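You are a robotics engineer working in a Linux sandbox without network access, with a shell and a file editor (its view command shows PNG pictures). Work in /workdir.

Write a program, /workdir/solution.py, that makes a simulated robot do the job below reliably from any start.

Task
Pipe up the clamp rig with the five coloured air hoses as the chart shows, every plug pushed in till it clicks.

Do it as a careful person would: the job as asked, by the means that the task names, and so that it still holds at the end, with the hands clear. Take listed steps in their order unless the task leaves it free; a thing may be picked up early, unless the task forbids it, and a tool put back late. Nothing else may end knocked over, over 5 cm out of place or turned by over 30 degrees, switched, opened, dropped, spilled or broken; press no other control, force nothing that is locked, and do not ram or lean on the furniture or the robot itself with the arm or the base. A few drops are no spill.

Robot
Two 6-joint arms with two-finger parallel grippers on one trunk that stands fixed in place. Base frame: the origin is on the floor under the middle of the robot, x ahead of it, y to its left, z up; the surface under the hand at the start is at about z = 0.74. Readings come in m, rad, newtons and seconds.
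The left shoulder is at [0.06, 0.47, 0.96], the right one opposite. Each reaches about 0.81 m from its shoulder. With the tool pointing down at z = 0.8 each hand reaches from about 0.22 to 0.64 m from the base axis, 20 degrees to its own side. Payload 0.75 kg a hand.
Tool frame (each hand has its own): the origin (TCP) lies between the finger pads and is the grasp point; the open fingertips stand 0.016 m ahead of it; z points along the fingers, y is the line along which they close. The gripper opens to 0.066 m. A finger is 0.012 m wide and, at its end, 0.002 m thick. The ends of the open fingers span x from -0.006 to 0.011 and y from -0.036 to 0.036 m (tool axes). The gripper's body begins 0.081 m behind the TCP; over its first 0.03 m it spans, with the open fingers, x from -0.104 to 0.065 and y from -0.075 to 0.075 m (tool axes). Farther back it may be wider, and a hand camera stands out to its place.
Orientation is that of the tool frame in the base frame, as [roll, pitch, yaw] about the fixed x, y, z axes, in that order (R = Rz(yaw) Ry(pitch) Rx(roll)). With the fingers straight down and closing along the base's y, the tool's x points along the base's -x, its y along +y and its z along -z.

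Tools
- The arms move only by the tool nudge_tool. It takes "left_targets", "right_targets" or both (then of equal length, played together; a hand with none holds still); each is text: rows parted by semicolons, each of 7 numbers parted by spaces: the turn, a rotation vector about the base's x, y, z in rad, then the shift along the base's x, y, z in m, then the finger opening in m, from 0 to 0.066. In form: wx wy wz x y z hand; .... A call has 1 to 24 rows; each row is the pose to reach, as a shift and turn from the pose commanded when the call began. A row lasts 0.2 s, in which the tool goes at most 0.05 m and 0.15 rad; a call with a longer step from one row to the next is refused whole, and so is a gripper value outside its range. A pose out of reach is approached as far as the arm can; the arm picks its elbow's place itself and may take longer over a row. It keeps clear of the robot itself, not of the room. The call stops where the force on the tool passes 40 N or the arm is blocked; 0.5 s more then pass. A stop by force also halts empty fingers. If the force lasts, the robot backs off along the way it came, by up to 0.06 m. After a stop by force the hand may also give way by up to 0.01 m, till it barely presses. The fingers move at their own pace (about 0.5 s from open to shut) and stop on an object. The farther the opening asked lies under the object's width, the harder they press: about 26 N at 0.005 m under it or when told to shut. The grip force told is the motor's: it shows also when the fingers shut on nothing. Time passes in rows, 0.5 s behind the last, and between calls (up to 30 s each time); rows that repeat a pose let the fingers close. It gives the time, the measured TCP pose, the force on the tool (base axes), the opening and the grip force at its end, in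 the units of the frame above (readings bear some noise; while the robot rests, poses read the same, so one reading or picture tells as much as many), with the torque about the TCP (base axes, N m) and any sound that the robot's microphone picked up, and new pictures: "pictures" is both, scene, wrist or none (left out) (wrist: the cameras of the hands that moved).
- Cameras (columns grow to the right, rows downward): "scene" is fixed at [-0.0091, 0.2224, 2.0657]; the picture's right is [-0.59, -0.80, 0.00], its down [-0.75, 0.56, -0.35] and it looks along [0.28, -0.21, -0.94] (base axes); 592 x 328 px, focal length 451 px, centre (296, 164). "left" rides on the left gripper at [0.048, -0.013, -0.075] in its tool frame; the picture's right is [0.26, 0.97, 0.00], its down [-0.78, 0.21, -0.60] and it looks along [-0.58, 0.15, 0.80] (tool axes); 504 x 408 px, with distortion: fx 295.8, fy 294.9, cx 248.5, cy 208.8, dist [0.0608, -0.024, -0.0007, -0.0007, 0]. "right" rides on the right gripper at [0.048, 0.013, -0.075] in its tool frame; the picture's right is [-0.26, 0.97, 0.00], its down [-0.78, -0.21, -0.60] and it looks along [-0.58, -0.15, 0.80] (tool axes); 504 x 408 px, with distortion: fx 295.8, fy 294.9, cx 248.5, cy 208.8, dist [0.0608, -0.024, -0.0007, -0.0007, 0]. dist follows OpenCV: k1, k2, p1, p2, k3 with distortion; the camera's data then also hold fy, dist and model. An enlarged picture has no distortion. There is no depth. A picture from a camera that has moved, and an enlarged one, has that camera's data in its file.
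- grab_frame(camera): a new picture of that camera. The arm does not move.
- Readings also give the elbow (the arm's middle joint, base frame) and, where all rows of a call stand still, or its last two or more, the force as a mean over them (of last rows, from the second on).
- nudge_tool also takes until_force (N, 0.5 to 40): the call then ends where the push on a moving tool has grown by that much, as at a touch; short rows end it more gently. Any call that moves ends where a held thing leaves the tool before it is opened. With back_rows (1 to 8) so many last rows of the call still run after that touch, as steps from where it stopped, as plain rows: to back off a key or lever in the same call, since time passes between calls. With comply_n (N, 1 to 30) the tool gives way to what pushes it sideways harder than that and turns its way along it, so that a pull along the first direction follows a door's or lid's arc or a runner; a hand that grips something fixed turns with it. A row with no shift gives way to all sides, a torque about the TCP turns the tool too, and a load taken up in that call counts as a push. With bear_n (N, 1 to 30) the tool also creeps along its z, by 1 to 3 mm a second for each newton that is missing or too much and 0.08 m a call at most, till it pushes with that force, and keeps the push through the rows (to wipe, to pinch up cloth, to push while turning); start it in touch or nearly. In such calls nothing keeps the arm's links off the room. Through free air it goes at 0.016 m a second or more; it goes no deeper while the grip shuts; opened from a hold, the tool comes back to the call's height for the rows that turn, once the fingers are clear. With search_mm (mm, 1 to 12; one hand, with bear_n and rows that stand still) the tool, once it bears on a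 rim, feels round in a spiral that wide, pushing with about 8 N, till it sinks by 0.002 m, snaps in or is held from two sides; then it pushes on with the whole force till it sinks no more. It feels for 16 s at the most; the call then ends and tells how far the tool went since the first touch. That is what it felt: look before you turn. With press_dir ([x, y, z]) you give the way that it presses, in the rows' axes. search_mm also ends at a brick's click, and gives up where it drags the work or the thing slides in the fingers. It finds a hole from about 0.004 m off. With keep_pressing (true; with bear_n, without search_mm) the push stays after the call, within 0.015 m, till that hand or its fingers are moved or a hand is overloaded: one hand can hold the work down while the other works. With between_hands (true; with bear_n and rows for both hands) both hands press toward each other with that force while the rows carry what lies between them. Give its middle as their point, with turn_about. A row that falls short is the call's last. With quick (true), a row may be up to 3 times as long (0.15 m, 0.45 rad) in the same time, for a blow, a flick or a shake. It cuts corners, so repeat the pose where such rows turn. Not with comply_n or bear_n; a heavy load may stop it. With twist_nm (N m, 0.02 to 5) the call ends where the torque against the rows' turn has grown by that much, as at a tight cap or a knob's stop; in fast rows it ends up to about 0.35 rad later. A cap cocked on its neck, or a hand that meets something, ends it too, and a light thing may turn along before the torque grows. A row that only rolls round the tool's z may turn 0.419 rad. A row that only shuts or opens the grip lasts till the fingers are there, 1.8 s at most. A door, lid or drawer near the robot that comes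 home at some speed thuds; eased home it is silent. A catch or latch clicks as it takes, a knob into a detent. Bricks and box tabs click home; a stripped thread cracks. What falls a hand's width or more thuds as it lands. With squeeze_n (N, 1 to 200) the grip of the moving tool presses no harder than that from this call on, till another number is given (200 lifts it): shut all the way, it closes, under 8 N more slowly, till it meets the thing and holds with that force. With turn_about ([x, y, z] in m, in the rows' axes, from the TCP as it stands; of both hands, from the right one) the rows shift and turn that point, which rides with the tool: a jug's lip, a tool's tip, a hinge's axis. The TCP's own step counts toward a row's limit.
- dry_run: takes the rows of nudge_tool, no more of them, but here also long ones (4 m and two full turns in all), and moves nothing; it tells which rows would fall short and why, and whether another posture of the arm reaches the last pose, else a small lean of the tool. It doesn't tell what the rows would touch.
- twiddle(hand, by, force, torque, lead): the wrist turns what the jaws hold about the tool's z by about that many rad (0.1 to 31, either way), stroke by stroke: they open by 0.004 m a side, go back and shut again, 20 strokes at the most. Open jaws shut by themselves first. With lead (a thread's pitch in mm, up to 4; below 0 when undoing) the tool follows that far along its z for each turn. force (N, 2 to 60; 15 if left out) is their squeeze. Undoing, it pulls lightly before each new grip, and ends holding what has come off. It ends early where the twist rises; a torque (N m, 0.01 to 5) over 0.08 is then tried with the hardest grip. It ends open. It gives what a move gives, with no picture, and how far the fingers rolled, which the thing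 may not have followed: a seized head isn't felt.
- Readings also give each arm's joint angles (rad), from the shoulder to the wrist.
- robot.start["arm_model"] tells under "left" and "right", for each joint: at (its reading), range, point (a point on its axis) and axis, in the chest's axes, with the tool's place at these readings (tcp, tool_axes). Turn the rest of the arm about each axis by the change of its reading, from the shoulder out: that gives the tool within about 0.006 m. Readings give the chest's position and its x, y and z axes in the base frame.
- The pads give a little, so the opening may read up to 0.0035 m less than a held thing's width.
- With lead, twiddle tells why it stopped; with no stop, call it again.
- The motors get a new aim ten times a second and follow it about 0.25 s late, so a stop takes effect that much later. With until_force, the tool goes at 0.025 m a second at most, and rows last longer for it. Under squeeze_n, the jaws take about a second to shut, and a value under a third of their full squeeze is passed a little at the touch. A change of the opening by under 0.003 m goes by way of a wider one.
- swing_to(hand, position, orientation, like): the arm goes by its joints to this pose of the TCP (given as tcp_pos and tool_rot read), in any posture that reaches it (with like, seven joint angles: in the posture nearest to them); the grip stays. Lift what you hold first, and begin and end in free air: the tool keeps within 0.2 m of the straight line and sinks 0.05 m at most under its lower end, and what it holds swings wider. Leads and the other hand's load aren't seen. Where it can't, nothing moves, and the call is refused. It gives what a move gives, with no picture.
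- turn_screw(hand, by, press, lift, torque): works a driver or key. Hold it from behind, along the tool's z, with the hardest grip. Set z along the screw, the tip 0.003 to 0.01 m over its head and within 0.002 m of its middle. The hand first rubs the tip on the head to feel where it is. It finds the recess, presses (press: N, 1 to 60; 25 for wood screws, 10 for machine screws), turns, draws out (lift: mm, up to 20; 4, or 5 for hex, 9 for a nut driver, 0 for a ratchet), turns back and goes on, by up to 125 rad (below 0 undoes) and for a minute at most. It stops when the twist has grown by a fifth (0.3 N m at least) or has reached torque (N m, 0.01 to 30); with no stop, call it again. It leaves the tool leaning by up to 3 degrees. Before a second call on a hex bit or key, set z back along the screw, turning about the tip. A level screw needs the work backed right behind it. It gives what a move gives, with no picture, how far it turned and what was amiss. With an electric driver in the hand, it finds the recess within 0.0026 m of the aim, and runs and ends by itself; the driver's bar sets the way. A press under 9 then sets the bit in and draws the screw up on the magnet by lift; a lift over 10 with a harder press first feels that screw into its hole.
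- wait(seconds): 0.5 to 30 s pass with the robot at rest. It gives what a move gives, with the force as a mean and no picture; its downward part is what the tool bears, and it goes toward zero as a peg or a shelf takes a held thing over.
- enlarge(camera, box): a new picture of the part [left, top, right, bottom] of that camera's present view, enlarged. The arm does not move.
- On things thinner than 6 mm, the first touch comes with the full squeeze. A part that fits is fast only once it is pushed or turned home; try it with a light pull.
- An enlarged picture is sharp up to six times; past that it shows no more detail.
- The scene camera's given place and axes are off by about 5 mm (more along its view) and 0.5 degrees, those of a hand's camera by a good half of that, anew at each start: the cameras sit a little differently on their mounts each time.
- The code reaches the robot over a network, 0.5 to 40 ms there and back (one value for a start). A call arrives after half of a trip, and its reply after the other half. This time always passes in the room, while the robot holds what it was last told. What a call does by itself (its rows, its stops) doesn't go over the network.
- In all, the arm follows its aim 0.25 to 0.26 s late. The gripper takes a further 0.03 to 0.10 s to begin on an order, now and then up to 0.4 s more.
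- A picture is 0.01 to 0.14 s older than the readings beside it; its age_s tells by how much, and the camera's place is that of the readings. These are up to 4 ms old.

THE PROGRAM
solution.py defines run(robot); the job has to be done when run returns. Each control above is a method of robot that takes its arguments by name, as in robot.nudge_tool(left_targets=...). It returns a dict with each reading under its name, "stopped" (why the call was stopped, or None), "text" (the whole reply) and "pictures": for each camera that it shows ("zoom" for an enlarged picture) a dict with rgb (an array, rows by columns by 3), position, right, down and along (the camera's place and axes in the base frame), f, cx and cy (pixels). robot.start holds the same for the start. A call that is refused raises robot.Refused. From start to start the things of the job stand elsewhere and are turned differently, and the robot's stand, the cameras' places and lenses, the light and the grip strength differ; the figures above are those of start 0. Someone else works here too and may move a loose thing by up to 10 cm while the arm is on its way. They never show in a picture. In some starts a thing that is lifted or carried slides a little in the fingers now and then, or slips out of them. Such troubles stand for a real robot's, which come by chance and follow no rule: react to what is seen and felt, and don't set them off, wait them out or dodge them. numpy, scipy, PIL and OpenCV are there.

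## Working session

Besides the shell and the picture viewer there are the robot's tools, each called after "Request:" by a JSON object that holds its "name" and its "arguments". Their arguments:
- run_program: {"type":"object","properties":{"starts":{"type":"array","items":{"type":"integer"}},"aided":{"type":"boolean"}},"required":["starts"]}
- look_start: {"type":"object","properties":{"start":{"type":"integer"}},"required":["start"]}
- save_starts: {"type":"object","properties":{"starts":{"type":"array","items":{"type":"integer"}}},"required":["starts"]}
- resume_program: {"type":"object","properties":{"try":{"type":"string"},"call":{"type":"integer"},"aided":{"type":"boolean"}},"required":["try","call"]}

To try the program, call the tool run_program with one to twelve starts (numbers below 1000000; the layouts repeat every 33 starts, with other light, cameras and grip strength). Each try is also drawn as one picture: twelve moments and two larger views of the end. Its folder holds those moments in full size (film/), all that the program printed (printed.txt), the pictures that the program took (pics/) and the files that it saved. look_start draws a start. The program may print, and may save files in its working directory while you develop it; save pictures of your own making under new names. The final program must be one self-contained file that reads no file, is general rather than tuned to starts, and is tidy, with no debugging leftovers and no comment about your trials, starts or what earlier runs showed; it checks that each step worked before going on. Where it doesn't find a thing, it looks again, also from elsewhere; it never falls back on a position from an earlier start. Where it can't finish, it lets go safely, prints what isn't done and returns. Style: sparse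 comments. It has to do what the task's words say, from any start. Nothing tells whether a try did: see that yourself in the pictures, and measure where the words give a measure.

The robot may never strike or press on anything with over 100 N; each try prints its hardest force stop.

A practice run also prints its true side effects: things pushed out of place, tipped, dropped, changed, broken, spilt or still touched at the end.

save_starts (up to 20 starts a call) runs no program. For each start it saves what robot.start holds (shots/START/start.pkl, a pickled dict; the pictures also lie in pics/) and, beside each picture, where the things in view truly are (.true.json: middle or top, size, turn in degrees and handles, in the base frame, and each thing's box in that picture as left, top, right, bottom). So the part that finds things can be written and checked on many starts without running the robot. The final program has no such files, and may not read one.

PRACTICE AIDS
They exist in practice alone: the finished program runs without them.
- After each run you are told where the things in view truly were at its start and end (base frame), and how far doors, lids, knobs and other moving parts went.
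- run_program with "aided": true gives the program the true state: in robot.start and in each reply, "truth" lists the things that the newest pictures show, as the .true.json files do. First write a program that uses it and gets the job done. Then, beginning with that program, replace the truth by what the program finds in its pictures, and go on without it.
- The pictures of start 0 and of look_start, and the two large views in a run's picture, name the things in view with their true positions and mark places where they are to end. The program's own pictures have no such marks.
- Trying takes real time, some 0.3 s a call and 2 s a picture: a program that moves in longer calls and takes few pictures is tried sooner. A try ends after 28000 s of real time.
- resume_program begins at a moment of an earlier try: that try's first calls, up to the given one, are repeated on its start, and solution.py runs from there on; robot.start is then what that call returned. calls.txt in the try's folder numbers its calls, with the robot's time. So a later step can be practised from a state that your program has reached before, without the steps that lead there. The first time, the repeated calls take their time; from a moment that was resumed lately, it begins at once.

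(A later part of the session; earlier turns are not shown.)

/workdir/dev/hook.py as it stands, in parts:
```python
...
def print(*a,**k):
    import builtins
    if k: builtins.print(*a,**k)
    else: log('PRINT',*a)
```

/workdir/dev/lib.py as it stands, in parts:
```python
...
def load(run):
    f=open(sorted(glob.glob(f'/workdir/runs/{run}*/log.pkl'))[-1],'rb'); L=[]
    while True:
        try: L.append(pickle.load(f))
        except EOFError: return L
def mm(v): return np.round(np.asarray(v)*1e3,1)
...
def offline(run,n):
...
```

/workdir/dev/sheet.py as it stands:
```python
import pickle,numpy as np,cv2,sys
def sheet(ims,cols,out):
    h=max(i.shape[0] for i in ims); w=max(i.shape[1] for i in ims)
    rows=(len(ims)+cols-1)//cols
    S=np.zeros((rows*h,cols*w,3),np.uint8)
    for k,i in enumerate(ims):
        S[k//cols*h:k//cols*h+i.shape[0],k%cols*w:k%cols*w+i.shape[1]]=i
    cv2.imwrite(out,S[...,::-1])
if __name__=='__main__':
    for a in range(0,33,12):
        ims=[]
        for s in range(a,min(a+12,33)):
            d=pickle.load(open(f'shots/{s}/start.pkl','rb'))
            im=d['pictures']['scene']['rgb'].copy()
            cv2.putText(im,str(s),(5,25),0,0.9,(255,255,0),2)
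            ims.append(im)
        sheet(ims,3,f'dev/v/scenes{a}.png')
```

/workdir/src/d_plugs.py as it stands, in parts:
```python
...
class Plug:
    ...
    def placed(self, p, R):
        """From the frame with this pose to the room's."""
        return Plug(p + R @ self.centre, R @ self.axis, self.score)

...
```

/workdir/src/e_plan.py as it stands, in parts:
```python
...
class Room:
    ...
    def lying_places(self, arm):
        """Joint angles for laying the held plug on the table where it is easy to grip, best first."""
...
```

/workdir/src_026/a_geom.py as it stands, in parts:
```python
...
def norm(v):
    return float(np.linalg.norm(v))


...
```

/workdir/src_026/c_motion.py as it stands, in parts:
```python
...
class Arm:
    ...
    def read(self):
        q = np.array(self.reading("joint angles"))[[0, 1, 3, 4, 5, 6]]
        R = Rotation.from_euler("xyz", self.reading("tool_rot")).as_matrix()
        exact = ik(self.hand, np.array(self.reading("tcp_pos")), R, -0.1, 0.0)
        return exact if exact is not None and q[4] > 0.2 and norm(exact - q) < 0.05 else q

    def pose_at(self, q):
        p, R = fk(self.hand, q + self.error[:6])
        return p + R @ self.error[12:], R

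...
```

```bash
cd /workdir; head -c 29000 src/g_job.py
```

```text
# ---------------------------------------------------------------- the job

INSIDE = -0.005
SEATED = 0.009


class Stroke:
    """The way down into a socket. Each joint keeps its direction along it, so that its lag repeats and can be learnt."""

    def __init__(self, arm, port, socket, lean):
        self.arm, self.port, self.socket, self.lean = arm, port, socket, lean
        self.way = np.where(self.at(0.0) < self.at(0.02) - 1e-4, -1, 1)
        self.lag = arm.sag + self.way * arm.band
        self.runs = 0

    def at(self, height):
        return self.arm.reach(*upright_pose(self.arm.held, self.socket + height * UP, self.lean))

    @property
    def height(self):
        return self.arm.tip[2] - self.socket[2]

    @property
    def miss(self):
        return norm((self.arm.tip - self.socket)[:2])

    def run_up(self, height):
        """Draws back a little and comes down to this height in one motion."""
        arm, top = self.arm, self.at(height + 0.014)
        slack = self.way * np.maximum(2 * arm.band + 0.005 - np.abs(top - self.at(height)), 0)
        rows = [top - slack] * 2 + [self.at(height + 0.014 * k) - slack * k * k for k in (0.7, 0.45, 0.25, 0.1, 0.03, 0.0)]
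        arm.station.play({arm: [q + self.lag for q in rows]})
        self.runs += 1
        self.lag += (arm.command - arm.read() - self.lag) / min(self.runs, 2.5)
        arm.sag = self.lag - self.way * arm.band

    def step(self, down, force):
        """One small step, with the joints set to bear this force straight from below; tells whether the plug followed."""
        arm, height = self.arm, self.height
        J = jacobian(arm.hand, arm.read() + arm.error[:6])
        lift = J[2] + np.cross(J[3:].T, arm.tip - arm.pose()[0])[:, 2]
        lag = self.lag - 2 * (down < 0) * self.way * arm.band
        arm.station.play({arm: [self.at(height - down) + lag - force * lift / JOINT_STIFFNESS]})
        arm.check_grip()
        return (height - self.height) / down > 0.35

    def enter(self):
        """Leads the tip into the socket's mouth, starting over if it strays on the way; tells whether it is in."""
        for bound in (0.0017, 0.0017, 0.002, np.inf):
            for k in range(5):
                self.run_up(0.003)
                if self.miss < 0.0007 + 0.0002 * k:
                    break
            force = 0.0
            while self.miss < bound or self.height < -0.002:
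                if force > 7 or self.height <= INSIDE:
                    return self.height <= INSIDE
                force += 0 if self.step(0.002, force) else 2

    def push(self):
        """Presses harder wherever the plug stands still, till it clicks or begins to tip over in the fingers."""
        station, force = self.arm.station, 4.0
        while not station.clicked and force < 26 and self.height > -0.021 and self.miss < 0.006:
            force += 0 if self.step(0.0025, force) else 3
        if station.clicked:
            self.step(0.002, 6)
        return station.clicked

    def pull(self):
        """A light pull; tells whether the plug came out."""
        force = 0.0
        while force < 11 and self.height < 0.004:
            force += 0 if self.step(-0.003, -force) else 3
        return self.height > -0.002

    def withdraw(self):
        self.arm.move(self.arm.pose()[0] + (0.028 - self.height) * UP, step=0.008)


class Job:
    def __init__(self, robot):
        self.station = Station(robot)
        self.cal, self.arms = self.station.cal, self.station.arms
        self.room = Room(self.station)
        self.overview = []
        self.setbacks = 0
        self.tried = []
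        self.entered = None
        self.ports = []

    @property
    def takers(self):
        """The arms that are fit for a port that the present hose still needs."""
        return {arm for port in self.ports if port not in self.room.seated for arm in self.room.hands_for(port)}

    def other(self, arm):
        return next(a for a in self.arms.values() if a is not arm)

    def park(self, arm):
        q = arm.solve(*park_pose(arm.hand))
        if np.abs(q - arm.read()).max() > 0.08:
            self.room.travel({arm: q}, WIDE)

    # Looking for loose plugs

    def look_from(self, arm, target, eyes, up, pitch=0.2, span=None):
        """A picture of `target` from the first of these places that the camera can reach, enlarged if farther than `span`."""
        for eye in eyes:
            q = arm.solve(*arm.aimed(eye, target, up, pitch), 0.1)
            if q is None or q[4] < 0.2:
                continue
            balls = body(arm, q, WIDE)
            other = self.other(arm)
            if self.room.gap(balls) > 0.02 and not self.room.brush(balls) and ball_gap(balls, body(other, other.read())) > 0.035:
                try:
                    self.room.travel({arm: q}, WIDE)
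                except NoWay:
                    continue
                return arm.look(target, norm(eye - target) / span if span else 1)
        return None

    def look_down(self, arm, target, height, slope=0.0, span=None):
        outward = unit((target - shoulder(arm.hand)) * [1, 1, 0])
        aside = np.cross(UP, outward) * slope
        eyes = [target + (height + h) * (UP + aside + k * outward) for h in (0, 0.06, 0.12, 0.18) for k in (0.1, -0.2, -0.5, -0.8)]
        return self.look_from(arm, target, eyes, -outward, span=span)

    def read_chart(self):
        for hand, back, aside in itertools.product(reversed(HANDS), (0.2, 0.15), (0.0, 0.1, -0.1)):
            arm, chart = self.arms[hand], self.room.chart
            target = self.cal.to_world([0.21, 0.08, 0.07]) if chart is None else chart.at([0.15, 0.16])[0]
            self.park(self.other(arm))
            view = self.look_from(arm, target, [self.cal.to_world([-back, aside - 0.02 * MIRROR[hand], z]) for z in (0.29, 0.33)], -UP, 0.36)
            found = view and Chart.find(view, self.cal.rig)
            if found:
                self.room.chart = found
                pairs = found.read(view)
                if pairs:
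                    return pairs
        raise Halt("the chart couldn't be read")

    def survey(self):
        """Pictures of the table; after a setback also of the rig and round it, from new places."""
        self.overview = []
        shift = 0.03 * min(self.setbacks, 1) * heading(2.4 * self.setbacks)
        for hand, ys in (("left", (0.45, 0.2)), ("right", (-0.45, -0.25, -0.03))):
            arm = self.arms[hand]
            targets = [np.array([0.36 if abs(y) > 0.1 else 0.29, y, TABLE]) + shift for y in ys]
            if self.setbacks:
                targets += [self.cal.to_world([x, 0.04 - y * MIRROR[hand], -0.052]) + shift for x, y in ((-0.08, 0.06), (0.06, 0.18))]
            self.overview += [self.look_down(arm, target, 0.3) for target in targets]
            self.park(arm)
        self.overview = [view for view in self.overview if view]

    def inspect(self):
        """Looks over the rig with the free hands, and strikes off the ports that have come open again."""
        self.station.popped = False
        for arm in [arm for arm in self.arms.values() if not arm.held]:
            for x, slope in ((-0.08, -0.2), (-0.02, 0.2)):
                view = self.look_down(arm, self.cal.to_world([x, 0.04 - 0.07 * MIRROR[arm.hand], 0]), 0.27, slope)
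                for name in [name for name in self.room.seated if view and is_open(view, self.cal.port(name))]:
                    print(f"{self.room.seated.pop(name)} hose: it has come out of port {name}")
            self.park(arm)

    def loose(self, plugs):
        anchor = self.room.anchor
        return [p for p in plugs if all(norm(p.centre - self.cal.port(name) - SEATED * UP) > 0.02 for name in self.room.seated)
                and (anchor is None or norm(p.centre - anchor) < HOSE_LENGTH + 0.04)]

    def locate(self, colour):
        """Yields loose plugs of one hose, place by place, with the two near pictures that show them."""
        low, high = [0.1, -0.8, TABLE + 0.002], [0.8, 0.8, TABLE + (0.12 if self.setbacks or self.room.anchor is not None else 0.02)]
        leads = distinct(self.loose(plug for view in self.overview for plug in find_plugs([view], colour, low, high)), 0.06)
        leads.sort(key=lambda lead: 0.15 * sum(norm(lead.centre - centre) < 0.04 for _, centre, _ in self.tried) - lead.score
                   + 0.15 * (self.room.gap((np.r_[lead.centre[:2], TABLE + 0.01][None], 0)) < 0))
        for lead in leads[:5]:
            for arm in sorted(self.arms.values(), key=lambda a: norm(shoulder(a.hand) - lead.centre)):
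                views = [self.look_down(arm, lead.centre, 0.2, slope, 0.23) for slope in (-0.25, 0.25)]
                views = [view for view in views if view]
                if views:
                    break
            low, high = (lead.centre - 0.15) * [1, 1, 0] + (TABLE - 0.012) * UP, lead.centre + [0.15, 0.15, 0.08]
            plugs = self.loose(find_plugs(views, colour, low, high))
            plugs = [polish(views, colour, plug) for plug in plugs if plug.score > max(0.35, 0.65 * plugs[0].score)]
            if plugs:
                yield plugs[:2], views
            self.park(arm)

    # Gripping

    def refind(self, view, colour, plug):
        found = improve([view], colour, plug, 0.003, 0.1)
        if found.score < 0.5:
            near = find_plugs([view], colour, plug.centre - 0.035, plug.centre + 0.035, plug.axis)
            near = [p for p in near if p.axis @ plug.axis > 0.8 and norm(p.centre - plug.centre) < 0.03]
            found = max([found] + near, key=lambda p: p.score - 5 * norm(p.centre - plug.centre))
        if found.score < (0.3 if colour == "white" else 0.4):
            raise Halt(f"the {colour} plug is no longer where it was")
        return polish([view], colour, found)

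    def take(self, arm, colour, plug, side, slant, neighbour=None):
        """Grips a plug, looking twice on the way in."""
        opening, shift = 0.028, np.zeros(3)
        if neighbour is not None:
            y = grasp_pose(plug, side, slant)[1][:, 1]
            apart = (neighbour.centre - plug.centre) @ y
            if abs(apart) < 0.034 and norm(neighbour.centre - plug.centre) < 0.05:
                opening = 0.024
                shift = y * np.sign(apart) * min(0, max(abs(apart) / 2, 0.0085) - 0.013)
        depth = self.room.grip_depth(arm, plug, side, slant)
        p, R = grasp_pose(plug, side, slant, depth)
        self.room.travel({arm: arm.reach(p + shift - 0.07 * R[:, 2], R)}, opening)
        plug = self.refind(arm.look(), colour, plug)
        for _ in range(3):
            p, R = grasp_pose(plug, side, slant, depth)
            arm.move(p + shift - 0.03 * R[:, 2], R, step=0.012)
            before, plug = plug, self.refind(arm.look(plug.at(-0.008), 2), colour, plug)
            if norm(plug.centre - before.centre) < 0.007:
                break
        p = grasp_pose(plug, side, slant, depth)[0] + shift
        for back in (0, 0.025):
            if back:
                arm.move(p - back * R[:, 2], R, step=0.008)
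            arm.move(p - 0.007 * R[:, 2], R, step=0.006)
            if norm(p - arm.pose()[0]) > 0.015:
                raise Halt(f"something is in the way to the {colour} plug")
            if arm.close_in(p, R) < 0.003:
                break
        held = plug.within(*arm.pose())
        arm.stay(0.0, 4)
        arm.held = Plug(held.centre * [1, 0, 1], held.axis * [1, 0, 1])
        arm.check_grip()

    def gauge_held(self, arm, colour):
        """Measures how the plug sits between the fingers; returns how far its tip has moved there."""
        arm.check_grip()
        view = arm.look(arm.held.placed(*arm.pose()).at(-0.004), 2.2)
        plug = find_held(view, colour, arm.held)
        if plug.score < 0.33:
            raise BadGrip(arm, "isn't seen")
        before, arm.held = arm.held, plug
        return norm(arm.held.at(TIP) - before.at(TIP))

    def fetch(self, colour, ports):
        """Picks up a loose plug; any grip will do where the right one isn't possible."""
        if not self.overview:
            self.survey()
        good, options = {arm: self.room.slants(arm, ports) for arm in self.arms.values()}, []
        wanted = self.takers if len(ports) == 1 else good
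        for plugs, views in self.locate(colour):
            for arm, plug in itertools.product(self.arms.values(), plugs):
                base = norm(shoulder(arm.hand) - plug.centre) - plug.score + 4 * (arm not in wanted)
                hose = trace_hose(views, colour, plug) if plug.axis[2] < -0.5 else None
                parked = body(self.other(arm), self.other(arm).solve(*park_pose(self.other(arm).hand)))
                for cost, side, slant in self.room.grasps(arm, plug, (44, 50, 56, 63, 80, 95, 115), parked, hose):
                    cost += sum(0.5 + 1.5 * (a is arm and s @ side > 0.9) for a, c, s in self.tried if norm(c - plug.centre) < 0.02)
                    options.append((base + cost + 2 * (round(np.degrees(slant)) not in good[arm]), arm, plug, side, slant))
            if options:
                break
            self.tried += [(None, plug.centre, UP) for plug in plugs]
        else:
            raise Halt(f"no loose {colour} plug was found that can be gripped")
        _, arm, plug, side, slant = min(options, key=lambda option: option[0])
        self.tried.append((arm, plug.centre, side))
        self.park(self.other(arm))
        self.take(arm, colour, plug, side, slant, next((p for p in plugs if p is not plug), None))
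        p, R = arm.pose()
        arm.move(p + 0.03 * UP, R, step=0.008)
        self.gauge_held(arm, colour)
        if slant > 1.2:
            raise BadGrip(arm, "has to be laid down better")
        self.room.travel({arm: self.room.lifted(arm, arm.read(), 0.05 if len(ports) == 1 else TABLE + 0.33 - p[2])})

    def find_hanging(self, arm, colour, guess):
        """The plug that hangs near this point, and its hose."""
        s = -MIRROR[arm.hand]
        low, high = guess - [0.15, 0.15, 0.1], guess + [0.13, 0.13, 0.17]
        for aim in guess + np.array([(0, 0, 0), (-0.07, -0.05 * s, 0.03), (-0.02, 0.06 * s, 0.06)]):
            views = []
            for bearings in ((150, 140, 160), (108, 118, 128)):
                eyes = [aim + d * heading(np.radians(b) * s) + h * UP for h in (0.06, 0.03) for d in (0.23, 0.27) for b in bearings]
                views.append(self.look_from(arm, aim, eyes, -UP, 0.12))
            views = [view for view in views if view]
            plugs = [plug for toward in (-UP, None) for plug in find_plugs(views, colour, low, high, toward)]
            rated = [(plug.score + 0.15 * (plug.axis[2] < -0.4), plug) for plug in plugs if plug.centre[2] > low[2]]
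            rating, plug = max(rated, key=lambda pair: pair[0], default=(0, None))
            if rating > 0.4:
                plug = polish(views, colour, plug)
                return plug, trace_hose(views, colour, plug)
        raise Halt(f"the hanging {colour} plug wasn't found")

    def hanging_grasp(self, taker, plug, hose, ports, holder_q):
        """The best way to grip a hanging plug: (cost, side, slant)."""
        facing = heading(np.radians(-120) * MIRROR[taker.hand])
        options = self.room.grasps(taker, plug, self.room.slants(taker, ports), body(self.other(taker), holder_q), hose)
        return min(((cost + 0.5 * angle_between(side, facing), side, slant) for cost, side, slant in options),
                   key=lambda option: option[0], default=(np.inf, None, None))

    def better_hang(self, holder, plug, hose, ports, place, cost):
        """Joint angles at which the hose, turned about the vertical, is easier to take over, and where its plug then is; or None."""
        (p, R), best = holder.pose(), None
        for angle, pivot in itertools.product(np.radians(range(-180, 180, 30)), (place, plug.centre)):
            T = rot_z(angle)
            shift = (pivot - T @ plug.centre) * [1, 1, 0]
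            q = holder.solve(T @ p + shift, T @ R, 0.2)
            if q is not None and q[4] > 0.2 and self.room.gap(body(holder, q)) > 0.03:
                turned = plug.placed(shift, T)
                total = self.hanging_grasp(self.other(holder), turned, hose @ T.T + shift, ports, q)[0] + 0.7 + 0.3 * abs(angle)
                if total < cost:
                    best, cost = (q, turned.centre), total
        return best

    def hand_over(self, holder, colour, ports):
        """One hand dangles the hose, and the other grips the plug that hangs from it."""
        taker, s = self.other(holder), MIRROR[holder.hand]
        outward = heading(np.radians((0, -30, 25)[self.setbacks % 3]) * s)
        place = np.array([0.33, -0.15 * s, 0.905])
        hang = holder.reach(place - 0.085 * outward + 0.235 * UP, frame(-UP - 0.15 * outward, -outward)), place
        for last in (False, True):
            self.park(taker)
            self.room.travel({holder: hang[0]}, floor=1.06)
            self.station.act("wait", seconds=4)
            self.gauge_held(holder, colour)
            plug, hose = self.find_hanging(taker, colour, hang[1])
            cost, side, slant = self.hanging_grasp(taker, plug, hose, ports, holder.read())
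            hang = not last and cost > 2 and self.better_hang(holder, plug, hose, ports, place, cost)
            if not hang:
                break
        if cost > 3.5 + 0.3 * self.setbacks:
            raise Halt(f"the hanging {colour} plug can't be gripped")
        self.take(taker, colour, plug, side, slant)
        # Drawing back brings the hose in front of the gripper.
        p, R = taker.pose()
        for back in (0.15, 0.11, 0.07):
            path = taker.line(p + back * unit(side * [1, 1, 0]) + 0.07 * UP, R)
            if path and all(self.room.gap(body(taker, q)) > 0.01 and ball_gap(body(taker, q), body(holder, holder.read())) > 0.01 for q in path):
                taker.follow(path)
                break
        self.gauge_held(taker, colour)

    # Plugging in

    def share(self, ports):
        """Which holding hand takes which port, and how it leans there; the right hand comes first."""
        hands = {port: self.room.hands_for(port) for port in ports}
        holders = [arm for arm in reversed(self.arms.values()) if arm.held]
        able = [arm for arm in holders if any(arm in hands[port] for port in ports)] or holders
        leans = {(arm, port): arm in hands[port] and self.room.leans(arm, arm.held, self.cal.port(port)) for arm in able for port in ports}
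        plans = []
        for order in itertools.permutations(ports, len(able)):
            pairs = list(zip(able, order))
            if all(leans[pair] for pair in pairs):
                crossed = len(order) > 1 and PORTS[order[0]][1] > PORTS[order[1]][1]
                cost = sum(leans[pair][0][0] for pair in pairs) + 2 * crossed - 40 * PORTS[order[0]][0] * (len(able) < len(holders))
                plans.append((cost, [(*pair, leans[pair][0][1]) for pair in pairs]))
        if not plans:
            stuck = [arm for arm in able if not any(leans[arm, port] for port in ports)]
            raise BadGrip((stuck or able)[-1], "can't be brought to its port")
        plan = min(plans, key=lambda plan: plan[0])[1]
        # A hand that has no port within easy reach only bears its end for the time being.
        return plan + [(arm, next(p for p in ports if p != plan[0][1]), -2.5 * MIRROR[arm.hand]) for arm in holders if arm not in able]

    def waiting_place(self, arm, port, lean, partner):
        """Joint angles at which the second hand holds its plug near its port, clear of the first hand's work."""
        first, first_port, first_lean = partner
        socket = self.cal.port(first_port)
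        p, R = upright_pose(first.held, socket, first_lean)
        busy = [body(first, q, 0.03) for q in (first.solve(p + d, R) for d in (-0.012 * UP, 0.05 * UP, -0.08 * R[:, 2])) if q is not None]
        options = []
        for away, bearing, height in itertools.product((0, 0.03, 0.06, 0.09, 0.12, 0.15), (-0.6, 0, 0.6), (0.06, 0.11)):
            tip = self.cal.port(port) + away * heading(lean + bearing) + height * UP
            q = arm.solve(*upright_pose(arm.held, tip, lean))
            if q is not None and q[4] > 0.2:
                balls = body(arm, q)
                apart = min(ball_gap(balls, b) for b in busy)
                if apart > 0.025 and self.room.gap(balls) > 0.015 and norm(tip - socket) < HOSE_LENGTH - 0.07:
                    options.append((norm(tip - socket) * 5 + 30 * max(0, 0.05 - apart) + self.room.brush(balls), q))
        if not options:
            raise Halt("the hands are in each other's way")
        return min(options, key=lambda option: option[0])[1]

    def insert(self, colour, ports):
        plan = self.share(ports)
        arm, port, lean = plan[0]
        socket = self.cal.port(port)
        goals = {arm: arm.reach(*upright_pose(arm.held, socket + 0.05 * UP, lean))}
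        if len(plan) > 1:
            goals[plan[1][0]] = self.waiting_place(*plan[1], plan[0])
        self.room.travel(goals)
        self.station.clicked = False
        for back, aside in ((-0.2, 0), (-1.2, 0), (0.8, 0), (-0.4, 1), (-0.4, -1)):
            stroke = self.line_up(arm, colour, port, socket, lean)
            socket, stroke.socket = stroke.socket, stroke.socket + rot_z(lean) @ [back, aside, 0] / 1000
            if stroke.enter():
                self.entered = stroke
                return
            stroke.withdraw()
        raise Halt(f"the {colour} plug didn't go into port {port}")

    def line_up(self, arm, colour, port, socket, lean):
        """Brings the tip to just over the socket, as this hand sees both."""
        for _ in range(3):
            arm.move(*upright_pose(arm.held, socket + 0.024 * UP, lean), step=0.008)
            if self.gauge_held(arm, colour) < 0.002:
                break
        stroke = Stroke(arm, port, socket, lean)
        for height in (0.01, 0.008, 0.006):
            stroke.run_up(height)
            seen = gauge_socket(arm.look(stroke.socket, 3.5), stroke.socket)
            if seen is not None:
                stroke.socket, off = seen, norm(seen - stroke.socket)
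                if off < 0.002:
                    break
        if stroke.socket is socket:
            self.room.blind.append((socket, lean))
            stroke.withdraw()
            raise Halt(f"port {port} is hidden")
        return stroke

    def seat(self, colour):
        """Pushes the entered plug home. One that was let go without a click is gripped anew where it stands."""
        stroke = self.entered
        arm, port = stroke.arm, stroke.port
        again = not arm.held and not self.station.clicked
        if again:
            self.entered = None
            lean = min(self.room.leans(arm, nominal_hold(), stroke.socket), default=(0, stroke.lean))[1]
            self.take(arm, colour, Plug(stroke.socket + 0.012 * UP, -UP), heading(lean), SLANT)
            self.gauge_held(arm, colour)
            self.entered = stroke = Stroke(arm, port, np.r_[arm.tip[:2], stroke.socket[2]], lean)
        deep = again and stroke.height < SEATED - TIP + 0.002
        if not (stroke.push() if arm.held else self.station.clicked):
            self.gauge_held(arm, colour)
            if stroke.height > INSIDE + 0.002 or arm.held.placed(*arm.pose()).axis[2] > -0.9:
                self.entered = None
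                stroke.withdraw()
                raise Halt(f"the {colour} plug missed port {port}")
            if not again:
                raise BadGrip(arm, f"didn't click into port {port}")
            if stroke.pull():
                self.entered = None
                raise Halt(f"the {colour} plug didn't click into port {port}")
            if not deep:
                raise BadGrip(arm, f"is stuck in port {port}")
        self.entered = None
        self.room.seated[port] = colour
        self.let_go(arm)
        self.park(arm)

    # Going on after setbacks

    def let_go(self, arm):
        arm.follow([arm.read()])
        arm.held = None
        arm.stay(RELEASE)
        p, R = arm.pose()
        for way in (-0.08 * R[:, 2], -0.04 * R[:, 2] + 0.04 * UP, 0.05 * UP):
            path = arm.line(p + way, R, 0.012)
            if path:
                arm.follow(path)
                break

    def put_down(self, arm):
        """Lets go, over the table unless something else bears the hose; returns where."""
        if arm.width > 0.003 and not self.other(arm).held and not self.entered:
            places = self.room.lying_places(arm)[:3]
            if self.room.anchor is not None:
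                places[:0] = self.room.standing_places(arm, self.takers)[:3]
            for q in places:
                with contextlib.suppress(NoWay):
                    self.room.travel({arm: q})
                    break
        spot = arm.pose()[0]
        self.let_go(arm)
        return spot

    def pass_on(self, arm, colour):
        """Sets the last plug of a hose down for the other hand."""
        self.gauge_held(arm, colour)
        spot = self.put_down(arm)
        self.park(arm)
        spot += 0.04 * unit((self.room.anchor - spot) * [1, 1, 0])
        views = [self.look_down(self.other(arm), spot, 0.24, slope) for slope in (-0.2, 0.2)]
        self.overview = [view for view in views if view]

    def recover(self, trouble):
        holders = [arm for arm in self.arms.values() if arm.held]
        bad = [arm for arm in holders if not HOLD_RANGE[0] < arm.width < HOLD_RANGE[1]]
        if isinstance(trouble, BadGrip):
            bad = [arm for arm in holders if arm in bad or arm is trouble.arm]
        elif self.entered:
            bad = [arm for arm in holders if arm in bad or arm is self.entered.arm]
        elif self.setbacks % 3 == 0:
            bad = bad or holders[:1]
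        for arm in bad:
            self.put_down(arm)
        for arm in self.arms.values():
            if not arm.held and not (self.entered and arm is self.entered.arm):
                if arm.opening < WIDE and arm not in bad:
                    self.let_go(arm)
                self.park(arm)
        if self.station.popped and not self.entered:
            self.inspect()
        if not any(arm.held for arm in self.arms.values()):
            self.overview = []

    def step(self, colour, todo):
        holders = [arm for arm in self.arms.values() if arm.held]
        if self.entered:
            self.seat(colour)
        elif len(holders) == len(todo) == 1 and holders[0] not in self.takers:
            self.pass_on(holders[0], colour)
        elif len(holders) == len(todo):
            self.insert(colour, todo)
        elif holders:
            self.hand_over(holders[0], colour, todo)
        else:
            self.fetch(colour, todo)

    def pipe(self, colour, ports):
        """Plugs in both ends of one hose."""
        self.room.hose, self.room.blind, self.ports, self.setbacks, self.tried, trouble = colour, [], ports, 0, [], None
        for _ in range(40):
            try:
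                if trouble:
                    self.recover(trouble)
                    trouble = None
                todo = [port for port in ports if port not in self.room.seated]
                if not todo:
                    return
                self.step(colour, todo)
            except Halt as halt:
                print(f"{colour} hose: {halt}")
                self.setbacks, trouble = self.setbacks + 1, halt
                if self.setbacks == 10:
                    break
        self.clear_hands()

    def clear_hands(self):
        for arm in self.arms.values():
            for release in (self.put_down, self.let_go):
                if arm.held:
                    with contextlib.suppress(Halt):
                        release(arm)
        self.entered, self.overview = None, []
        for arm in self.arms.values():
            with contextlib.suppress(Halt):
                self.park(arm)


def run(robot):
    job = Job(robot)
    try:
        calibrate(job.station)
        chart = job.read_chart()
    except Halt as halt:
        print(f"Not done: no hose is plugged in, as {halt}.")
        return
    # From left to right, so that the finished hoses stay out of the way.
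    colours = sorted(chart, key=lambda colour: -min(PORTS[port][1] for port in chart[colour]))
    for _ in range(3):
        for colour in colours:
            job.pipe(colour, chart[colour])
        with contextlib.suppress(Halt):
            job.inspect()
        job.clear_hands()
        if len(job.room.seated) == len(PORTS):
            print("All five hoses have clicked in at both ends.")
            return
    for colour in colours:
        for port in set(chart[colour]) - set(job.room.seated):
            print(f"Not done: the {colour} hose isn't in port {port}.")
```

```bash
cd /workdir; ls; ls tries 2>/dev/null | tail -30; cat dev/sum.sh dev/rg.sh dev/mk.sh; cat dev/hook.py dev/m1.py
```

```text
__pycache__
dev
pics
runs
shots
solution.py
src
src_024
src_026
start0
# usage: sum.sh run-glob : setbacks and outcomes
for d in /workdir/runs/$1*; do echo "#### $(basename $d) ok:$(grep -c '\] DONE' $d/log.txt) $(grep END $d/log.txt) enter-:$(grep -c 'enter -> False' $d/log.txt) search:$(grep -c 'reply.*first touch' $d/log.txt) push-:$(grep -c 'push -> False' $d/log.txt)"; grep "PRINT\|FAILED\|ENOUGH\|Error\|REFUSED" $d/log.txt | grep -v "All five" | sed 's/np.float64//g; s/PRINT //; s/a move was stopped: stopped in//' | cut -c1-${2:-125} | uniq -c -f1 | sed "s,^ *1 ,,; s,^ *,,"; done
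# usage: rg.sh run lo hi : full log between calls
awk -v lo=$2 -v hi=$3 '{n=$1; gsub(/[\[\]]/,"",n); if (n+0>=lo && n+0<=hi) print}' /workdir/runs/$1*/log.txt | grep -v "None ..stops so far" | sed 's/np.float64//g; s/  */ /g' | cut -c1-${4:-150}
cd /workdir; cat src/*.py dev/hook.py dev/${1:-m1}.py > solution.py; python3 -m py_compile solution.py && python3 -c "import solution" && echo ok


import pickle, time, traceback, functools
np.set_printoptions(precision=4,suppress=True,linewidth=220)
LOG=[]; NOW={}
def log(*a):
    with open('log.txt','a') as f: print(f'[{len(LOG)-1}]',*a,file=f)
class Tap:
    def __init__(s,robot):
        s._r=robot; s.start=robot.start; s.Refused=robot.Refused; s.f=open('log.pkl','wb'); s.keep('start',{},robot.start)
    def keep(s,name,k,r):
        LOG.append(name); pickle.dump((name,k,r),s.f); s.f.flush()
        if r.get('pictures'): NOW['truth']=r.get('truth',[])
        if 't' in r: NOW['t']=r['t']
    def __getattr__(s,name):
        def call(**k):
            try: r=getattr(s._r,name)(**k)
            except s.Refused as e: log('REFUSED',name,e); raise
            s.keep(name,k,r)
            extra=[l for l in r['text'].split('\n') if not l.startswith(('left','right','chest','t:','taken','stops so far')) and 'f, cx and cy' not in l]
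            if r.get('stopped') or extra: log('   reply',name,r.get('stopped'),str(extra)[:300])
            return r
        return call
def mm(v): return np.round(np.asarray(v)*1e3,1)
def dg(v): return np.round(np.degrees(v),1)
def vs_truth(p,col):
    T=[t for t in NOW.get('truth',[]) if t['name']==col+' hose plug']
    s=f"{mm(p.centre)} tilt {dg(np.arccos(-p.axis[2])):.0f} az {dg(np.arctan2(p.axis[1],p.axis[0])):.0f} s={p.score:.2f}"
    if T:
        t=min(T,key=lambda t:norm(p.centre-t['centre'])); s+=f" err {mm(p.centre-t['centre'])} ttilt {t['tilt']}"
    return s
def wrap(owner,name,after=None,before=None):
    f=owner[name] if isinstance(owner,dict) else getattr(owner,name)
    def g(*a,**k):
        if before: before(*a,**k)
        r=f(*a,**k)
        if after: after(r,*a,**k)
        return r
    if isinstance(owner,dict): owner[name]=g
    else: setattr(owner,name,g)
def snap(job,what):
    c=job.cal; n=len(LOG)-1
    log('==',what,'t',NOW.get('t'),'cpu',round(time.process_time()))
    pickle.dump(dict(rig=c.rig,error=c.error,mount=c.mount,gain=job.station.gain,seated=job.room.seated,chart=getattr(job.room.chart,"__dict__",None),
        arms={h:(a.command,a.sag,a.opening,a.held and (a.held.centre,a.held.axis)) for h,a in job.arms.items()}),open(f'state{n}.pkl','wb'))
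    pickle.dump((c.rig,c.error,c.mount,job.station.gain),open('cal.pkl','wb'))
def restore(job,path):
    S=pickle.load(open(path,'rb')); c=job.cal; c.rig,c.error,c.mount,job.station.gain,job.room.seated=S['rig'],S['error'],S['mount'],S['gain'],S['seated']
    if S.get('chart'): job.room.chart=Chart.__new__(Chart); job.room.chart.__dict__=S['chart']
    for h,a in job.arms.items():
        a.command,a.sag,a.opening,held=S['arms'][h]; a.held=held and Plug(*held); a.lens.mount=c.mount[h]
def held_s(a): return f"tip {mm(a.held.at(TIP))} slant {dg(np.arctan2(a.held.axis[0],a.held.axis[2]))} y {dg(a.held.axis[1])} s={a.held.score:.2f} w={mm(a.width)}"
wrap(globals(),'find_plugs',lambda r,views,col,*a,**k: r and log('  find',col,len(views),*['| '+vs_truth(p,col) for p in r[:3]]))
wrap(globals(),'gauge_socket',lambda r,v,g: log('  socket',None if r is None else mm(r-g)))
wrap(Job,'refind',lambda r,j,v,col,p: log('  refind',vs_truth(r,col),'moved',mm(r.centre-p.centre)))
wrap(Job,'gauge_held',lambda r,j,a,col,*x: log('  held',a.hand,held_s(a),'|',vs_truth(a.held.placed(*a.pose()),col)))
wrap(Job,'take',lambda r,j,a,*x: log('  took',held_s(a),'F',a.reading('finger_force')),lambda j,a,col,p,side,slant,*x: log(' take',a.hand,'side',np.round(side,2),dg(slant)))
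wrap(Job,'share',lambda r,*a: log(' share',[(x.hand,p,dg(l)) for x,p,l in r]))
for n in ('fetch','hand_over','insert','pass_on'): wrap(Job,n,before=functools.partial(lambda n,j,*a: snap(j,(n,[x for x in a if not isinstance(x,Arm)])),n))
def n0(*a): NOW.update(n=len(LOG))
for n in ('enter','push','pull'): wrap(Stroke,n,functools.partial(lambda n,r,s: log(' ',n,'->',r,s.port,mm(s.arm.tip-s.socket),s.arm.reading('force'),len(LOG)-NOW['n']),n),n0)
wrap(Stroke,'step',lambda r,s,d,f: log('     tip',mm(s.arm.tip-s.socket),'F',s.arm.reading('force'),f))
wrap(Stroke,'run_up',lambda r,s,h: log('     tip run',mm(s.arm.tip-s.socket),mm(h),'lag',mm(s.lag).round()))
wrap(Room,'standing_places',lambda r,room,a,t: log('  standing',len(r),r and mm(a.held.placed(*a.pose_at(r[0])).at(TIP))))
wrap(Job,'better_hang',lambda r,j,h,p,ho,po,pl,c: log('  better_hang cost',round(c,2),r and (np.round(r[0],2),mm(r[1]))))
wrap(Job,'find_hanging',lambda r,j,a,col,g: (log('  hanging',vs_truth(r[0],col)),pickle.dump((r[0].centre,r[0].axis,r[1]),open(f'hang{len(LOG)-1}.pkl','wb'))))
wrap(Job,'take',before=lambda j,*a: log('  cost',NOW.pop('cost',None)))
wrap(Job,'hanging_grasp',lambda r,*a: NOW.update(cost=round(r[0],2)))
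wrap(Arm,'close_in',lambda r,a,p,R: log('  close_in',mm((a.pose()[0]-p)@R),a.way))
wrap(Job,'put_down',before=lambda j,a: log(' put_down',a.hand,mm(a.width)))
wrap(Job,'recover',before=lambda j,t: snap(j,('recover',str(t))))
def print(*a,**k):
    import builtins
    if k: builtins.print(*a,**k)
    else: log('PRINT',*a)
run0=run
class Enough(Exception): pass
def count(j,t):
    NOW['set']=NOW.get('set',0)+1
    if NOW['set']>13: raise Enough()
wrap(Job,'recover',before=count)
def piped(r,j,col,ports):
    j.station.act('grab_frame',camera='scene')
    log('DONE' if all(p in j.room.seated for p in ports) else 'FAILED',col,NOW['t'],[t['centre'] for t in NOW['truth'] if t['name']==col+' hose plug'])
wrap(Job,'pipe',piped)
def run(robot):
    tap=Tap(robot)
    try: run0(tap)
    except Enough: log('ENOUGH')
    except Exception: log(traceback.format_exc())
    tap.grab_frame(camera='scene'); log('END',NOW['t'])
```

```bash
cd /workdir; ls runs | grep -E "^027"; sh dev/sum.sh 027 150
```

```text
027_start10
027_start14
027_start16
027_start18
027_start19
027_start21
027_start23
027_start26
027_start29
027_start6
#### 027_start10 ok:4 [942] END 2063.7 enter-:2 search:0 push-:0
10 [75] red hose: the hanging red plug wasn't found
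[347] FAILED red 935.1 [[0.286, -0.205, 0.752], [0.308, -0.181, 0.753]]
5 [836] red hose: the hanging red plug wasn't found
[941] ENOUGH
#### 027_start14 ok:5 [552] END 939.4 enter-:1 search:0 push-:0
[253] yellow hose: the plug in the left hand can't be brought to its port
#### 027_start16 ok:5 [520] END 875.0 enter-:1 search:0 push-:0
#### 027_start18 ok:5 [547] END 901.4 enter-:1 search:0 push-:0
#### 027_start19 ok:5 [596] END 1013.2 enter-:3 search:0 push-:0
[450] white hose:  row 1 (right hand): the held thing left the tool; the commanded pose is now the measured one
#### 027_start21 ok:5 [859] END 1571.4 enter-:4 search:0 push-:0
[448] white hose:  row 9 (right hand): the held thing left the tool; the commanded pose is now the measured one
2 [571] white hose: port D is hidden
2 [623] white hose: the plug in the right hand has to be laid down better
[668] white hose:  row 12 (right hand): the force on the tool passed its limit at 41 N (the readings are from after the stop); the commanded pose is n
[675] white hose: it has come out of port 4
#### 027_start23 ok:5 [721] END 1232.1 enter-:5 search:0 push-:1
[58] red hose: the plug in the right hand is not held
[357] blue hose: the plug in the left hand didn't click into port B
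[362] blue hose: the blue plug is no longer where it was
#### 027_start26 ok:5 [682] END 1236.8 enter-:2 search:0 push-:1
[79] red hose: the plug in the right hand can't be brought to its port
[199] red hose: the plug in the left hand didn't click into port S
[570] white hose: the right arm can't reach that far
[610] white hose: no loose white plug was found that can be gripped
#### 027_start29 ok:5 [605] END 1097.6 enter-:1 search:0 push-:0
3 [75] red hose: the hanging red plug wasn't found
[249] blue hose: something is in the way to the blue plug
#### 027_start6 ok:5 [562] END 1028.8 enter-:0 search:0 push-:0
[481] white hose:  row 1 (right hand): the force on the tool passed its limit at 40 N (the readings are from after the stop); the commanded pose is no
```

```bash
cd /workdir; sh dev/rg.sh 027_start21 575 680 170 | grep -v "tip run\|     tip" | head -70; cat dev/sv.py; cat dev/lib.py
```

```text
[575] held right tip [37.6 0.3 24.7] slant 64.0 y 0.1 s=0.64 w=13.1 | [ 452.8 -161. 835.2] tilt 1 az -124 s=0.64 err [-9.2 1. -0.8] ttilt 1
[577] socket None
[579] socket None
[581] socket None
[582] PRINT white hose: port D is hidden
[582] == ('recover', 'port D is hidden') t 983.6 cpu 264
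[582] put_down right 13.1
[582] standing 31 [ 604.7 -342.9 746. ]
[588] reply nudge_tool None ['heard: thud']
[588] == ('fetch', ['white', ['D']]) t 1010.8 cpu 273
[608] find white 1 | [302.2 175.5 817.9] tilt 128 az 168 s=0.19 err [-265.8 356.5 17.9] ttilt 2 | [564. 276.1 786.4] tilt 72 az 31 s=0.19 err [ -4. 457.1 -13.6] ttilt 2 |
[608] find white 1 | [ 834. -170.6 822. ] tilt 44 az 1 s=0.52 err [266. 10.4 22. ] ttilt 2 | [ 763.7 -134.1 857.5] tilt 121 az -151 s=0.40 err [195.7 46.9 57.5] ttilt 2 |
[608] find white 1 | [681.4 172.7 835. ] tilt 29 az -176 s=0.32 err [113.4 353.7 35. ] ttilt 2 | [549.8 76.5 748.7] tilt 93 az 35 s=0.27 err [-18.2 257.5 -51.3] ttilt 2 |
[608] find white 1 | [ 521.7 -560.1 787. ] tilt 84 az 0 s=0.19 err [ 7.7 -322.1 31. ] ttilt 45 | [ 509.9 -547.7 808.8] tilt 74 az -7 s=0.17 err [ -4.1 -309.7 52.8] ttilt 
[608] find white 1 | [ 530.6 -231.9 718.7] tilt 49 az -54 s=0.60 err [ 16.6 6.1 -37.3] ttilt 45 | [ 504. -244.1 758.8] tilt 108 az -101 s=0.57 err [-10. -6.1 2.8] ttilt 4
[608] find white 1 | [425.3 19.3 795.8] tilt 36 az -56 s=0.28 err [-142.7 200.3 -4.2] ttilt 2 | [ 450.3 -151. 742.2] tilt 92 az 117 s=0.22 err [-63.7 87. -13.8] ttilt 45 
[608] find white 1 | [ 622.4 -178.6 766.8] tilt 87 az 7 s=0.49 err [ 54.4 2.4 -33.2] ttilt 2 | [ 800.9 -152.1 822.7] tilt 30 az -15 s=0.47 err [232.9 28.9 22.7] ttilt 2 |
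[608] find white 1 | [802.8 -73.3 821.9] tilt 57 az 77 s=0.42 err [234.8 107.7 21.9] ttilt 2 | [ 587.5 -137.5 752.2] tilt 92 az 54 s=0.42 err [ 19.5 43.5 -47.8] ttilt 2 |
[612] find white 2 | [ 505.6 -235.5 755.2] tilt 45 az -58 s=0.50 err [-8.4 2.5 -0.8] ttilt 45 | [ 539.3 -159.1 794. ] tilt 96 az 74 s=0.26 err [-28.7 21.9 -6. ] ttilt 2 |
[612] cost None
[612] take right side [ 0.37 -0.59 0.71] 80.0
[614] refind [ 506. -235.8 756.7] tilt 44 az -58 s=0.59 err [-8. 2.2 0.7] ttilt 45 moved [ 0.7 -0.1 0.8]
[616] refind [ 505.8 -235.4 755.7] tilt 43 az -58 s=0.68 err [-8.2 2.6 -0.3] ttilt 45 moved [-0.2 0.4 -1. ]
[620] close_in [-0.4 0.4 2.2] [ 1. 1. 1. 1. -1. -1.]
[621] took tip [33.2 0. 14.5] slant 79.2 y 0.0 s=0.00 w=13.3 F 33.1
[623] held right tip [34.2 0.5 13.3] slant 80.3 y 0.4 s=0.72 w=13.3 | [ 504.1 -239.6 780.6] tilt 45 az -58 s=0.72 err [-7.9 0.4 -0.4] ttilt 46
[623] PRINT white hose: the plug in the right hand has to be laid down better
[623] == ('recover', 'the plug in the right hand has to be laid down better') t 1090.5 cpu 305
[623] put_down right 13.3
[623] standing 0 []
[628] == ('fetch', ['white', ['D']]) t 1104.6 cpu 309
[648] find white 1 | [358.5 545. 802.8] tilt 82 az 112 s=0.20 err [-209.5 726. 2.8] ttilt 2 | [309.5 345.5 862.3] tilt 96 az -131 s=0.17 err [-258.5 526.5 62.3] ttilt 2 |
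[648] find white 1 | [424.4 8.8 780.9] tilt 69 az 112 s=0.21 err [-143.6 189.8 -19.1] ttilt 2 | [409.9 60.7 832.8] tilt 90 az -115 s=0.18 err [-158.1 241.7 32.8] ttilt 2 
[648] find white 1 | [707.1 126.9 765.1] tilt 154 az 31 s=0.35 err [139.1 307.9 -34.9] ttilt 2 | [ 568.8 -190.5 788.4] tilt 25 az 124 s=0.32 err [ 0.8 -9.5 -11.6] ttilt 2
[648] find white 1 | [669. 170.8 841.2] tilt 43 az 179 s=0.31 err [101. 351.8 41.2] ttilt 2 | [ 791.7 -220.1 839.3] tilt 28 az -1 s=0.27 err [223.7 -39.1 39.3] ttilt 2 | 
[648] find white 1 | [ 301.3 -388.7 854.1] tilt 93 az 165 s=0.20 err [-225.7 -149.7 99.1] ttilt 49 | [ 457.9 -300.2 806. ] tilt 53 az 175 s=0.19 err [-69.1 -61.2 51. ] tt
[648] find white 1 | [ 535.1 -236. 730. ] tilt 52 az -41 s=0.62 err [ 8.1 3. -25. ] ttilt 49 | [ 511.9 -234.2 788.8] tilt 158 az 13 s=0.33 err [-15.1 4.8 33.8] ttilt 49 |
[648] find white 1 | [331.5 -82.9 852.6] tilt 66 az -34 s=0.21 err [-236.5 98.1 52.6] ttilt 2 | [450.3 -81. 761.2] tilt 112 az 122 s=0.21 err [-117.7 100. -38.8] ttilt 2 
[648] find white 1 | [ 538.6 -241. 727. ] tilt 52 az -46 s=0.59 err [ 11.6 -2. -28. ] ttilt 49 | [587.2 -48.8 773.8] tilt 13 az 40 s=0.31 err [ 19.2 132.2 -26.2] ttilt 2 
[648] find white 1 | [ 516.4 -243.7 773.4] tilt 55 az -50 s=0.49 err [-10.6 -4.7 18.4] ttilt 49 | [ 618.3 -137.5 703.6] tilt 50 az -32 s=0.43 err [ 50.3 43.5 -96.4] ttilt
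[652] find white 2 | [ 518.8 -235.8 753.8] tilt 50 az -48 s=0.50 err [-6.2 2.2 -1.2] ttilt 49 | [ 561.2 -178.8 800.7] tilt 6 az 40 s=0.43 err [-6.8 2.2 0.7] ttilt 2 | [ 5
[652] cost None
[652] take right side [-0.31 -0.82 0.49] 80.0
[655] refind [ 518.1 -235.8 755. ] tilt 49 az -48 s=0.64 err [-6.9 2.2 -0. ] ttilt 49 moved [-0.5 0.2 1.2]
[657] refind [ 518. -235.7 755.2] tilt 48 az -48 s=0.73 err [-7. 2.3 0.2] ttilt 49 moved [-0.1 0.1 0.2]
[661] close_in [-0. -1. -1.3] [ 1. 1. -1. 1. -1. 0.]
[662] took tip [32.9 0. 17.8] slant 79.5 y -0.0 s=0.00 w=13.3 F 32.9
[664] held right tip [32.9 0.1 18.1] slant 77.4 y -0.1 s=0.76 w=13.3 | [ 516.9 -235.9 780. ] tilt 47 az -46 s=0.76 err [-8.1 2.1 -1. ] ttilt 48
[664] PRINT white hose: the plug in the right hand has to be laid down better
[664] == ('recover', 'the plug in the right hand has to be laid down better') t 1189.9 cpu 343
[664] put_down right 13.3
[664] standing 0 []
[666] reply nudge_tool stopped in row 12 (right hand): the force on the tool passed its limit at 41 N (the readings are from after the stop); the commanded pose is now th
[668] PRINT white hose: a move was stopped: stopped in row 12 (right hand): the force on the tool passed its limit at 41 N (the readings are from after the stop); the com
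[668] == ('recover', 'a move was stopped: stopped in row 12 (right hand): the force on the tool passed its limit at 41 N (the readings are from after the stop); the comma
[668] put_down right 13.3
[668] standing 0 []
[669] reply nudge_tool None ['heard: pop']
[675] PRINT white hose: it has come out of port 4
# usage: sv.py run cols scale call... : pictures by call number
exec(open('/workdir/dev/lib.py').read())
L=load(sys.argv[1]); ims=[]
for a in sys.argv[4:]:
    lo,_,hi=a.partition('-')
    for k in range(int(lo),min(int(hi or lo)+1,len(L))):
        for c,pic in L[k][2].get('pictures',{}).items():
            im=cv2.resize(pic['rgb'],None,fx=float(sys.argv[3]),fy=float(sys.argv[3]),interpolation=cv2.INTER_AREA).copy()
            cv2.putText(im,f"{k} {L[k][1].get('camera',c)}",(4,16),0,.5,(255,0,255),2); ims.append(im)
sheet(ims,int(sys.argv[2]),'/workdir/dev/v/s.png'); print(len(ims))
import pickle,glob,sys,time,os
for f in sorted(glob.glob('/workdir/src/*.py')): exec(compile(open(f).read(),f,'exec'))
exec(open('/workdir/dev/sheet.py').read().split("if __name__")[0])
np.set_printoptions(precision=4,suppress=True,linewidth=200)
def u8(a): return np.clip(a,0,255).astype(np.uint8)
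def jq(r,h): return np.array(r[h+'_joint angles'])[[0,1,3,4,5,6]]
def load(run):
    f=open(sorted(glob.glob(f'/workdir/runs/{run}*/log.pkl'))[-1],'rb'); L=[]
    while True:
        try: L.append(pickle.load(f))
        except EOFError: return L
def mm(v): return np.round(np.asarray(v)*1e3,1)
def dg(v): return np.round(np.degrees(v),1)
def views(run,calfile='cal.pkl'):
    L=load(run); d=sorted(glob.glob(f'/workdir/runs/{run}*'))[-1]
    cal=Calibration(); cal.rig,cal.error,cal.mount,gain=pickle.load(open(calfile if '/' in calfile else d+'/'+calfile,'rb'))[:4]
    V={}; st=None
    for i,(n,k,r) in enumerate(L):
        if 'left_tcp_pos' in r: st=r
        for c,pic in r.get('pictures',{}).items():
            h=k.get('camera') if c=='zoom' else c
            if h in HANDS: V[i]=View(cal,h,pic,jq(st,h),st[h+'_width'],gain[h]); V[i].truth=r.get('truth')
    return L,cal,V
def draw(v,plugs,size=None,scale=1):
    im=u8(v.rgb).copy()
    im=cv2.resize(im,None,fx=scale,fy=scale,interpolation=cv2.INTER_CUBIC)
    for p in plugs:
        P=v.project(edge_points(v,p.centre[None],p.axis[None])[0][0])
        for s in P: cv2.polylines(im,[np.round(((s+.5)*scale-.5)*16).astype(np.int32)],False,(255,0,255),1,cv2.LINE_AA,4)
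    if size:
        c=(v.project(plugs[0].at(-.005))*scale).astype(int); im=np.pad(im,((size,size),(size,size),(0,0)))
        c=np.clip(c,0,v.size*scale).astype(int); im=im[c[1]+size//2:c[1]+size//2+size,c[0]+size//2:c[0]+size//2+size].copy()
    return im
class Fake:
    class Refused(Exception): pass
    def __init__(s,st): s.start=st
def offline(run,n):
    L=load(run); d=sorted(glob.glob(f'/workdir/runs/{run}*'))[-1]
    st=dict([r for _,_,r in L[:n+1] if 'left_tcp_pos' in r][-1]); st['pictures']=L[0][2]['pictures']
    job=Job(Fake(st)); S=pickle.load(open(f'{d}/state{n}.pkl','rb')); c=job.cal
    c.rig,c.error,c.mount,job.station.gain,job.room.seated=S['rig'],S['error'],S['mount'],S['gain'],S['seated']
    if S.get('chart') and 'pose' in S['chart']: job.room.chart=Chart.__new__(Chart); job.room.chart.__dict__=S['chart']
    for h,a in job.arms.items():
        a.command,a.sag,a.opening,held=S['arms'][h]; a.held=held and Plug(*held); a.lens.mount=c.mount[h]
    return job
```

```bash
cd /workdir; cat > dev/t70.py <<'EOF'
exec(open('/workdir/dev/lib.py').read())
L=load('027_start21')
for k in list(range(623,629))+list(range(664,670)):
    n,a,r=L[k]
    print(k,n,len(a.get('right_targets','').split(';')),r.get('right_tcp_pos'),r.get('right_tool_rot'),r.get('right_force'),r.get('right_width'))
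job=offline('027_start21',664); arm=job.arms['right']; job.room.hose='white'; job.ports=['4','D']
print('rig',job.cal.rig,'anchor',job.room.anchor)
for q in job.room.lying_places(arm)[:6]:
    p,R=arm.pose_at(q); h=arm.held.placed(p,R); print(mm(h.centre),np.round(h.axis,2),np.round(q,2), round(norm(p-job.room.anchor),3))
print(np.round(arm.read(),2))
EOF
python3 dev/t70.py; python3 dev/sv.py 027_start21 4 0.8 657 664 670-675
```

```text
623 enlarge 1 None None None None
624 nudge_tool 15 [0.4234, -0.3385, 0.7789] [-3.103, -0.131, -2.536] [8.4, 3.4, -3.6] 0.0132
625 nudge_tool 1 [0.4232, -0.3389, 0.7791] [-3.103, -0.133, -2.54] [-5.1, -1.7, -0.4] 0.0132
626 nudge_tool 2 [0.423, -0.3384, 0.7792] [-3.107, -0.133, -2.538] [0.8, 0.5, -1.1] 0.0255
627 nudge_tool 7 [0.4354, -0.3326, 0.8592] [-3.101, -0.126, -2.547] [-0.3, -0.9, -4.9] 0.0255
628 nudge_tool 11 [0.3091, -0.403, 1.0657] [-3.101, 0.052, -3.103] [6.2, 2.8, 2.0] 0.0653
664 enlarge 1 None None None None
665 nudge_tool 24 [0.425, -0.2255, 0.8193] [-2.913, -0.583, 1.398] [4.9, 1.3, -6.2] 0.0134
666 nudge_tool 24 [0.4277, -0.261, 0.821] [3.023, -0.37, 2.325] [6.4, 4.8, -6.3] 0.0133
667 swing_to 1 [0.429, -0.26, 0.8203] [3.023, -0.372, 2.325] [4.0, 3.3, -3.6] 0.0133
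668 swing_to 1 [0.4306, -0.257, 0.8218] [3.019, -0.382, 2.297] [10.6, 4.5, -4.9] 0.0133
669 nudge_tool 16 [0.4216, -0.3386, 0.7737] [-3.11, -0.195, -2.547] [1.8, 0.0, 2.1] 0.0134
rig [ 0.5608 -0.0827 -0.0006] anchor [ 0.5608 -0.1787  0.832 ]
[ 399.7 -350.1  764.6] [-0.87 -0.5   0.  ] [ 0.38  0.56  1.8  -0.1   0.96 -0.16] 0.227
[ 329.8 -199.8  764.6] [-0.87  0.5   0.  ] [0.66 0.52 1.88 0.21 0.81 0.95] 0.226
[ 399.7 -299.9  764.6] [-1. -0.  0.] [0.42 0.59 1.73 0.04 0.99 0.31] 0.197
[ 399.7 -349.9  764.6] [-1. -0.  0.] [0.31 0.55 1.81 0.02 0.95 0.22] 0.232
[ 329.9 -149.7  764.6] [-0.5   0.87  0.  ] [0.75 0.52 1.88 0.27 0.69 1.51] 0.23
[ 329.9 -199.7  764.6] [-0.5   0.87  0.  ] [0.65 0.45 2.02 0.29 0.65 1.37] 0.233
[0.26 0.63 1.95 1.72 0.64 3.04]
3
```

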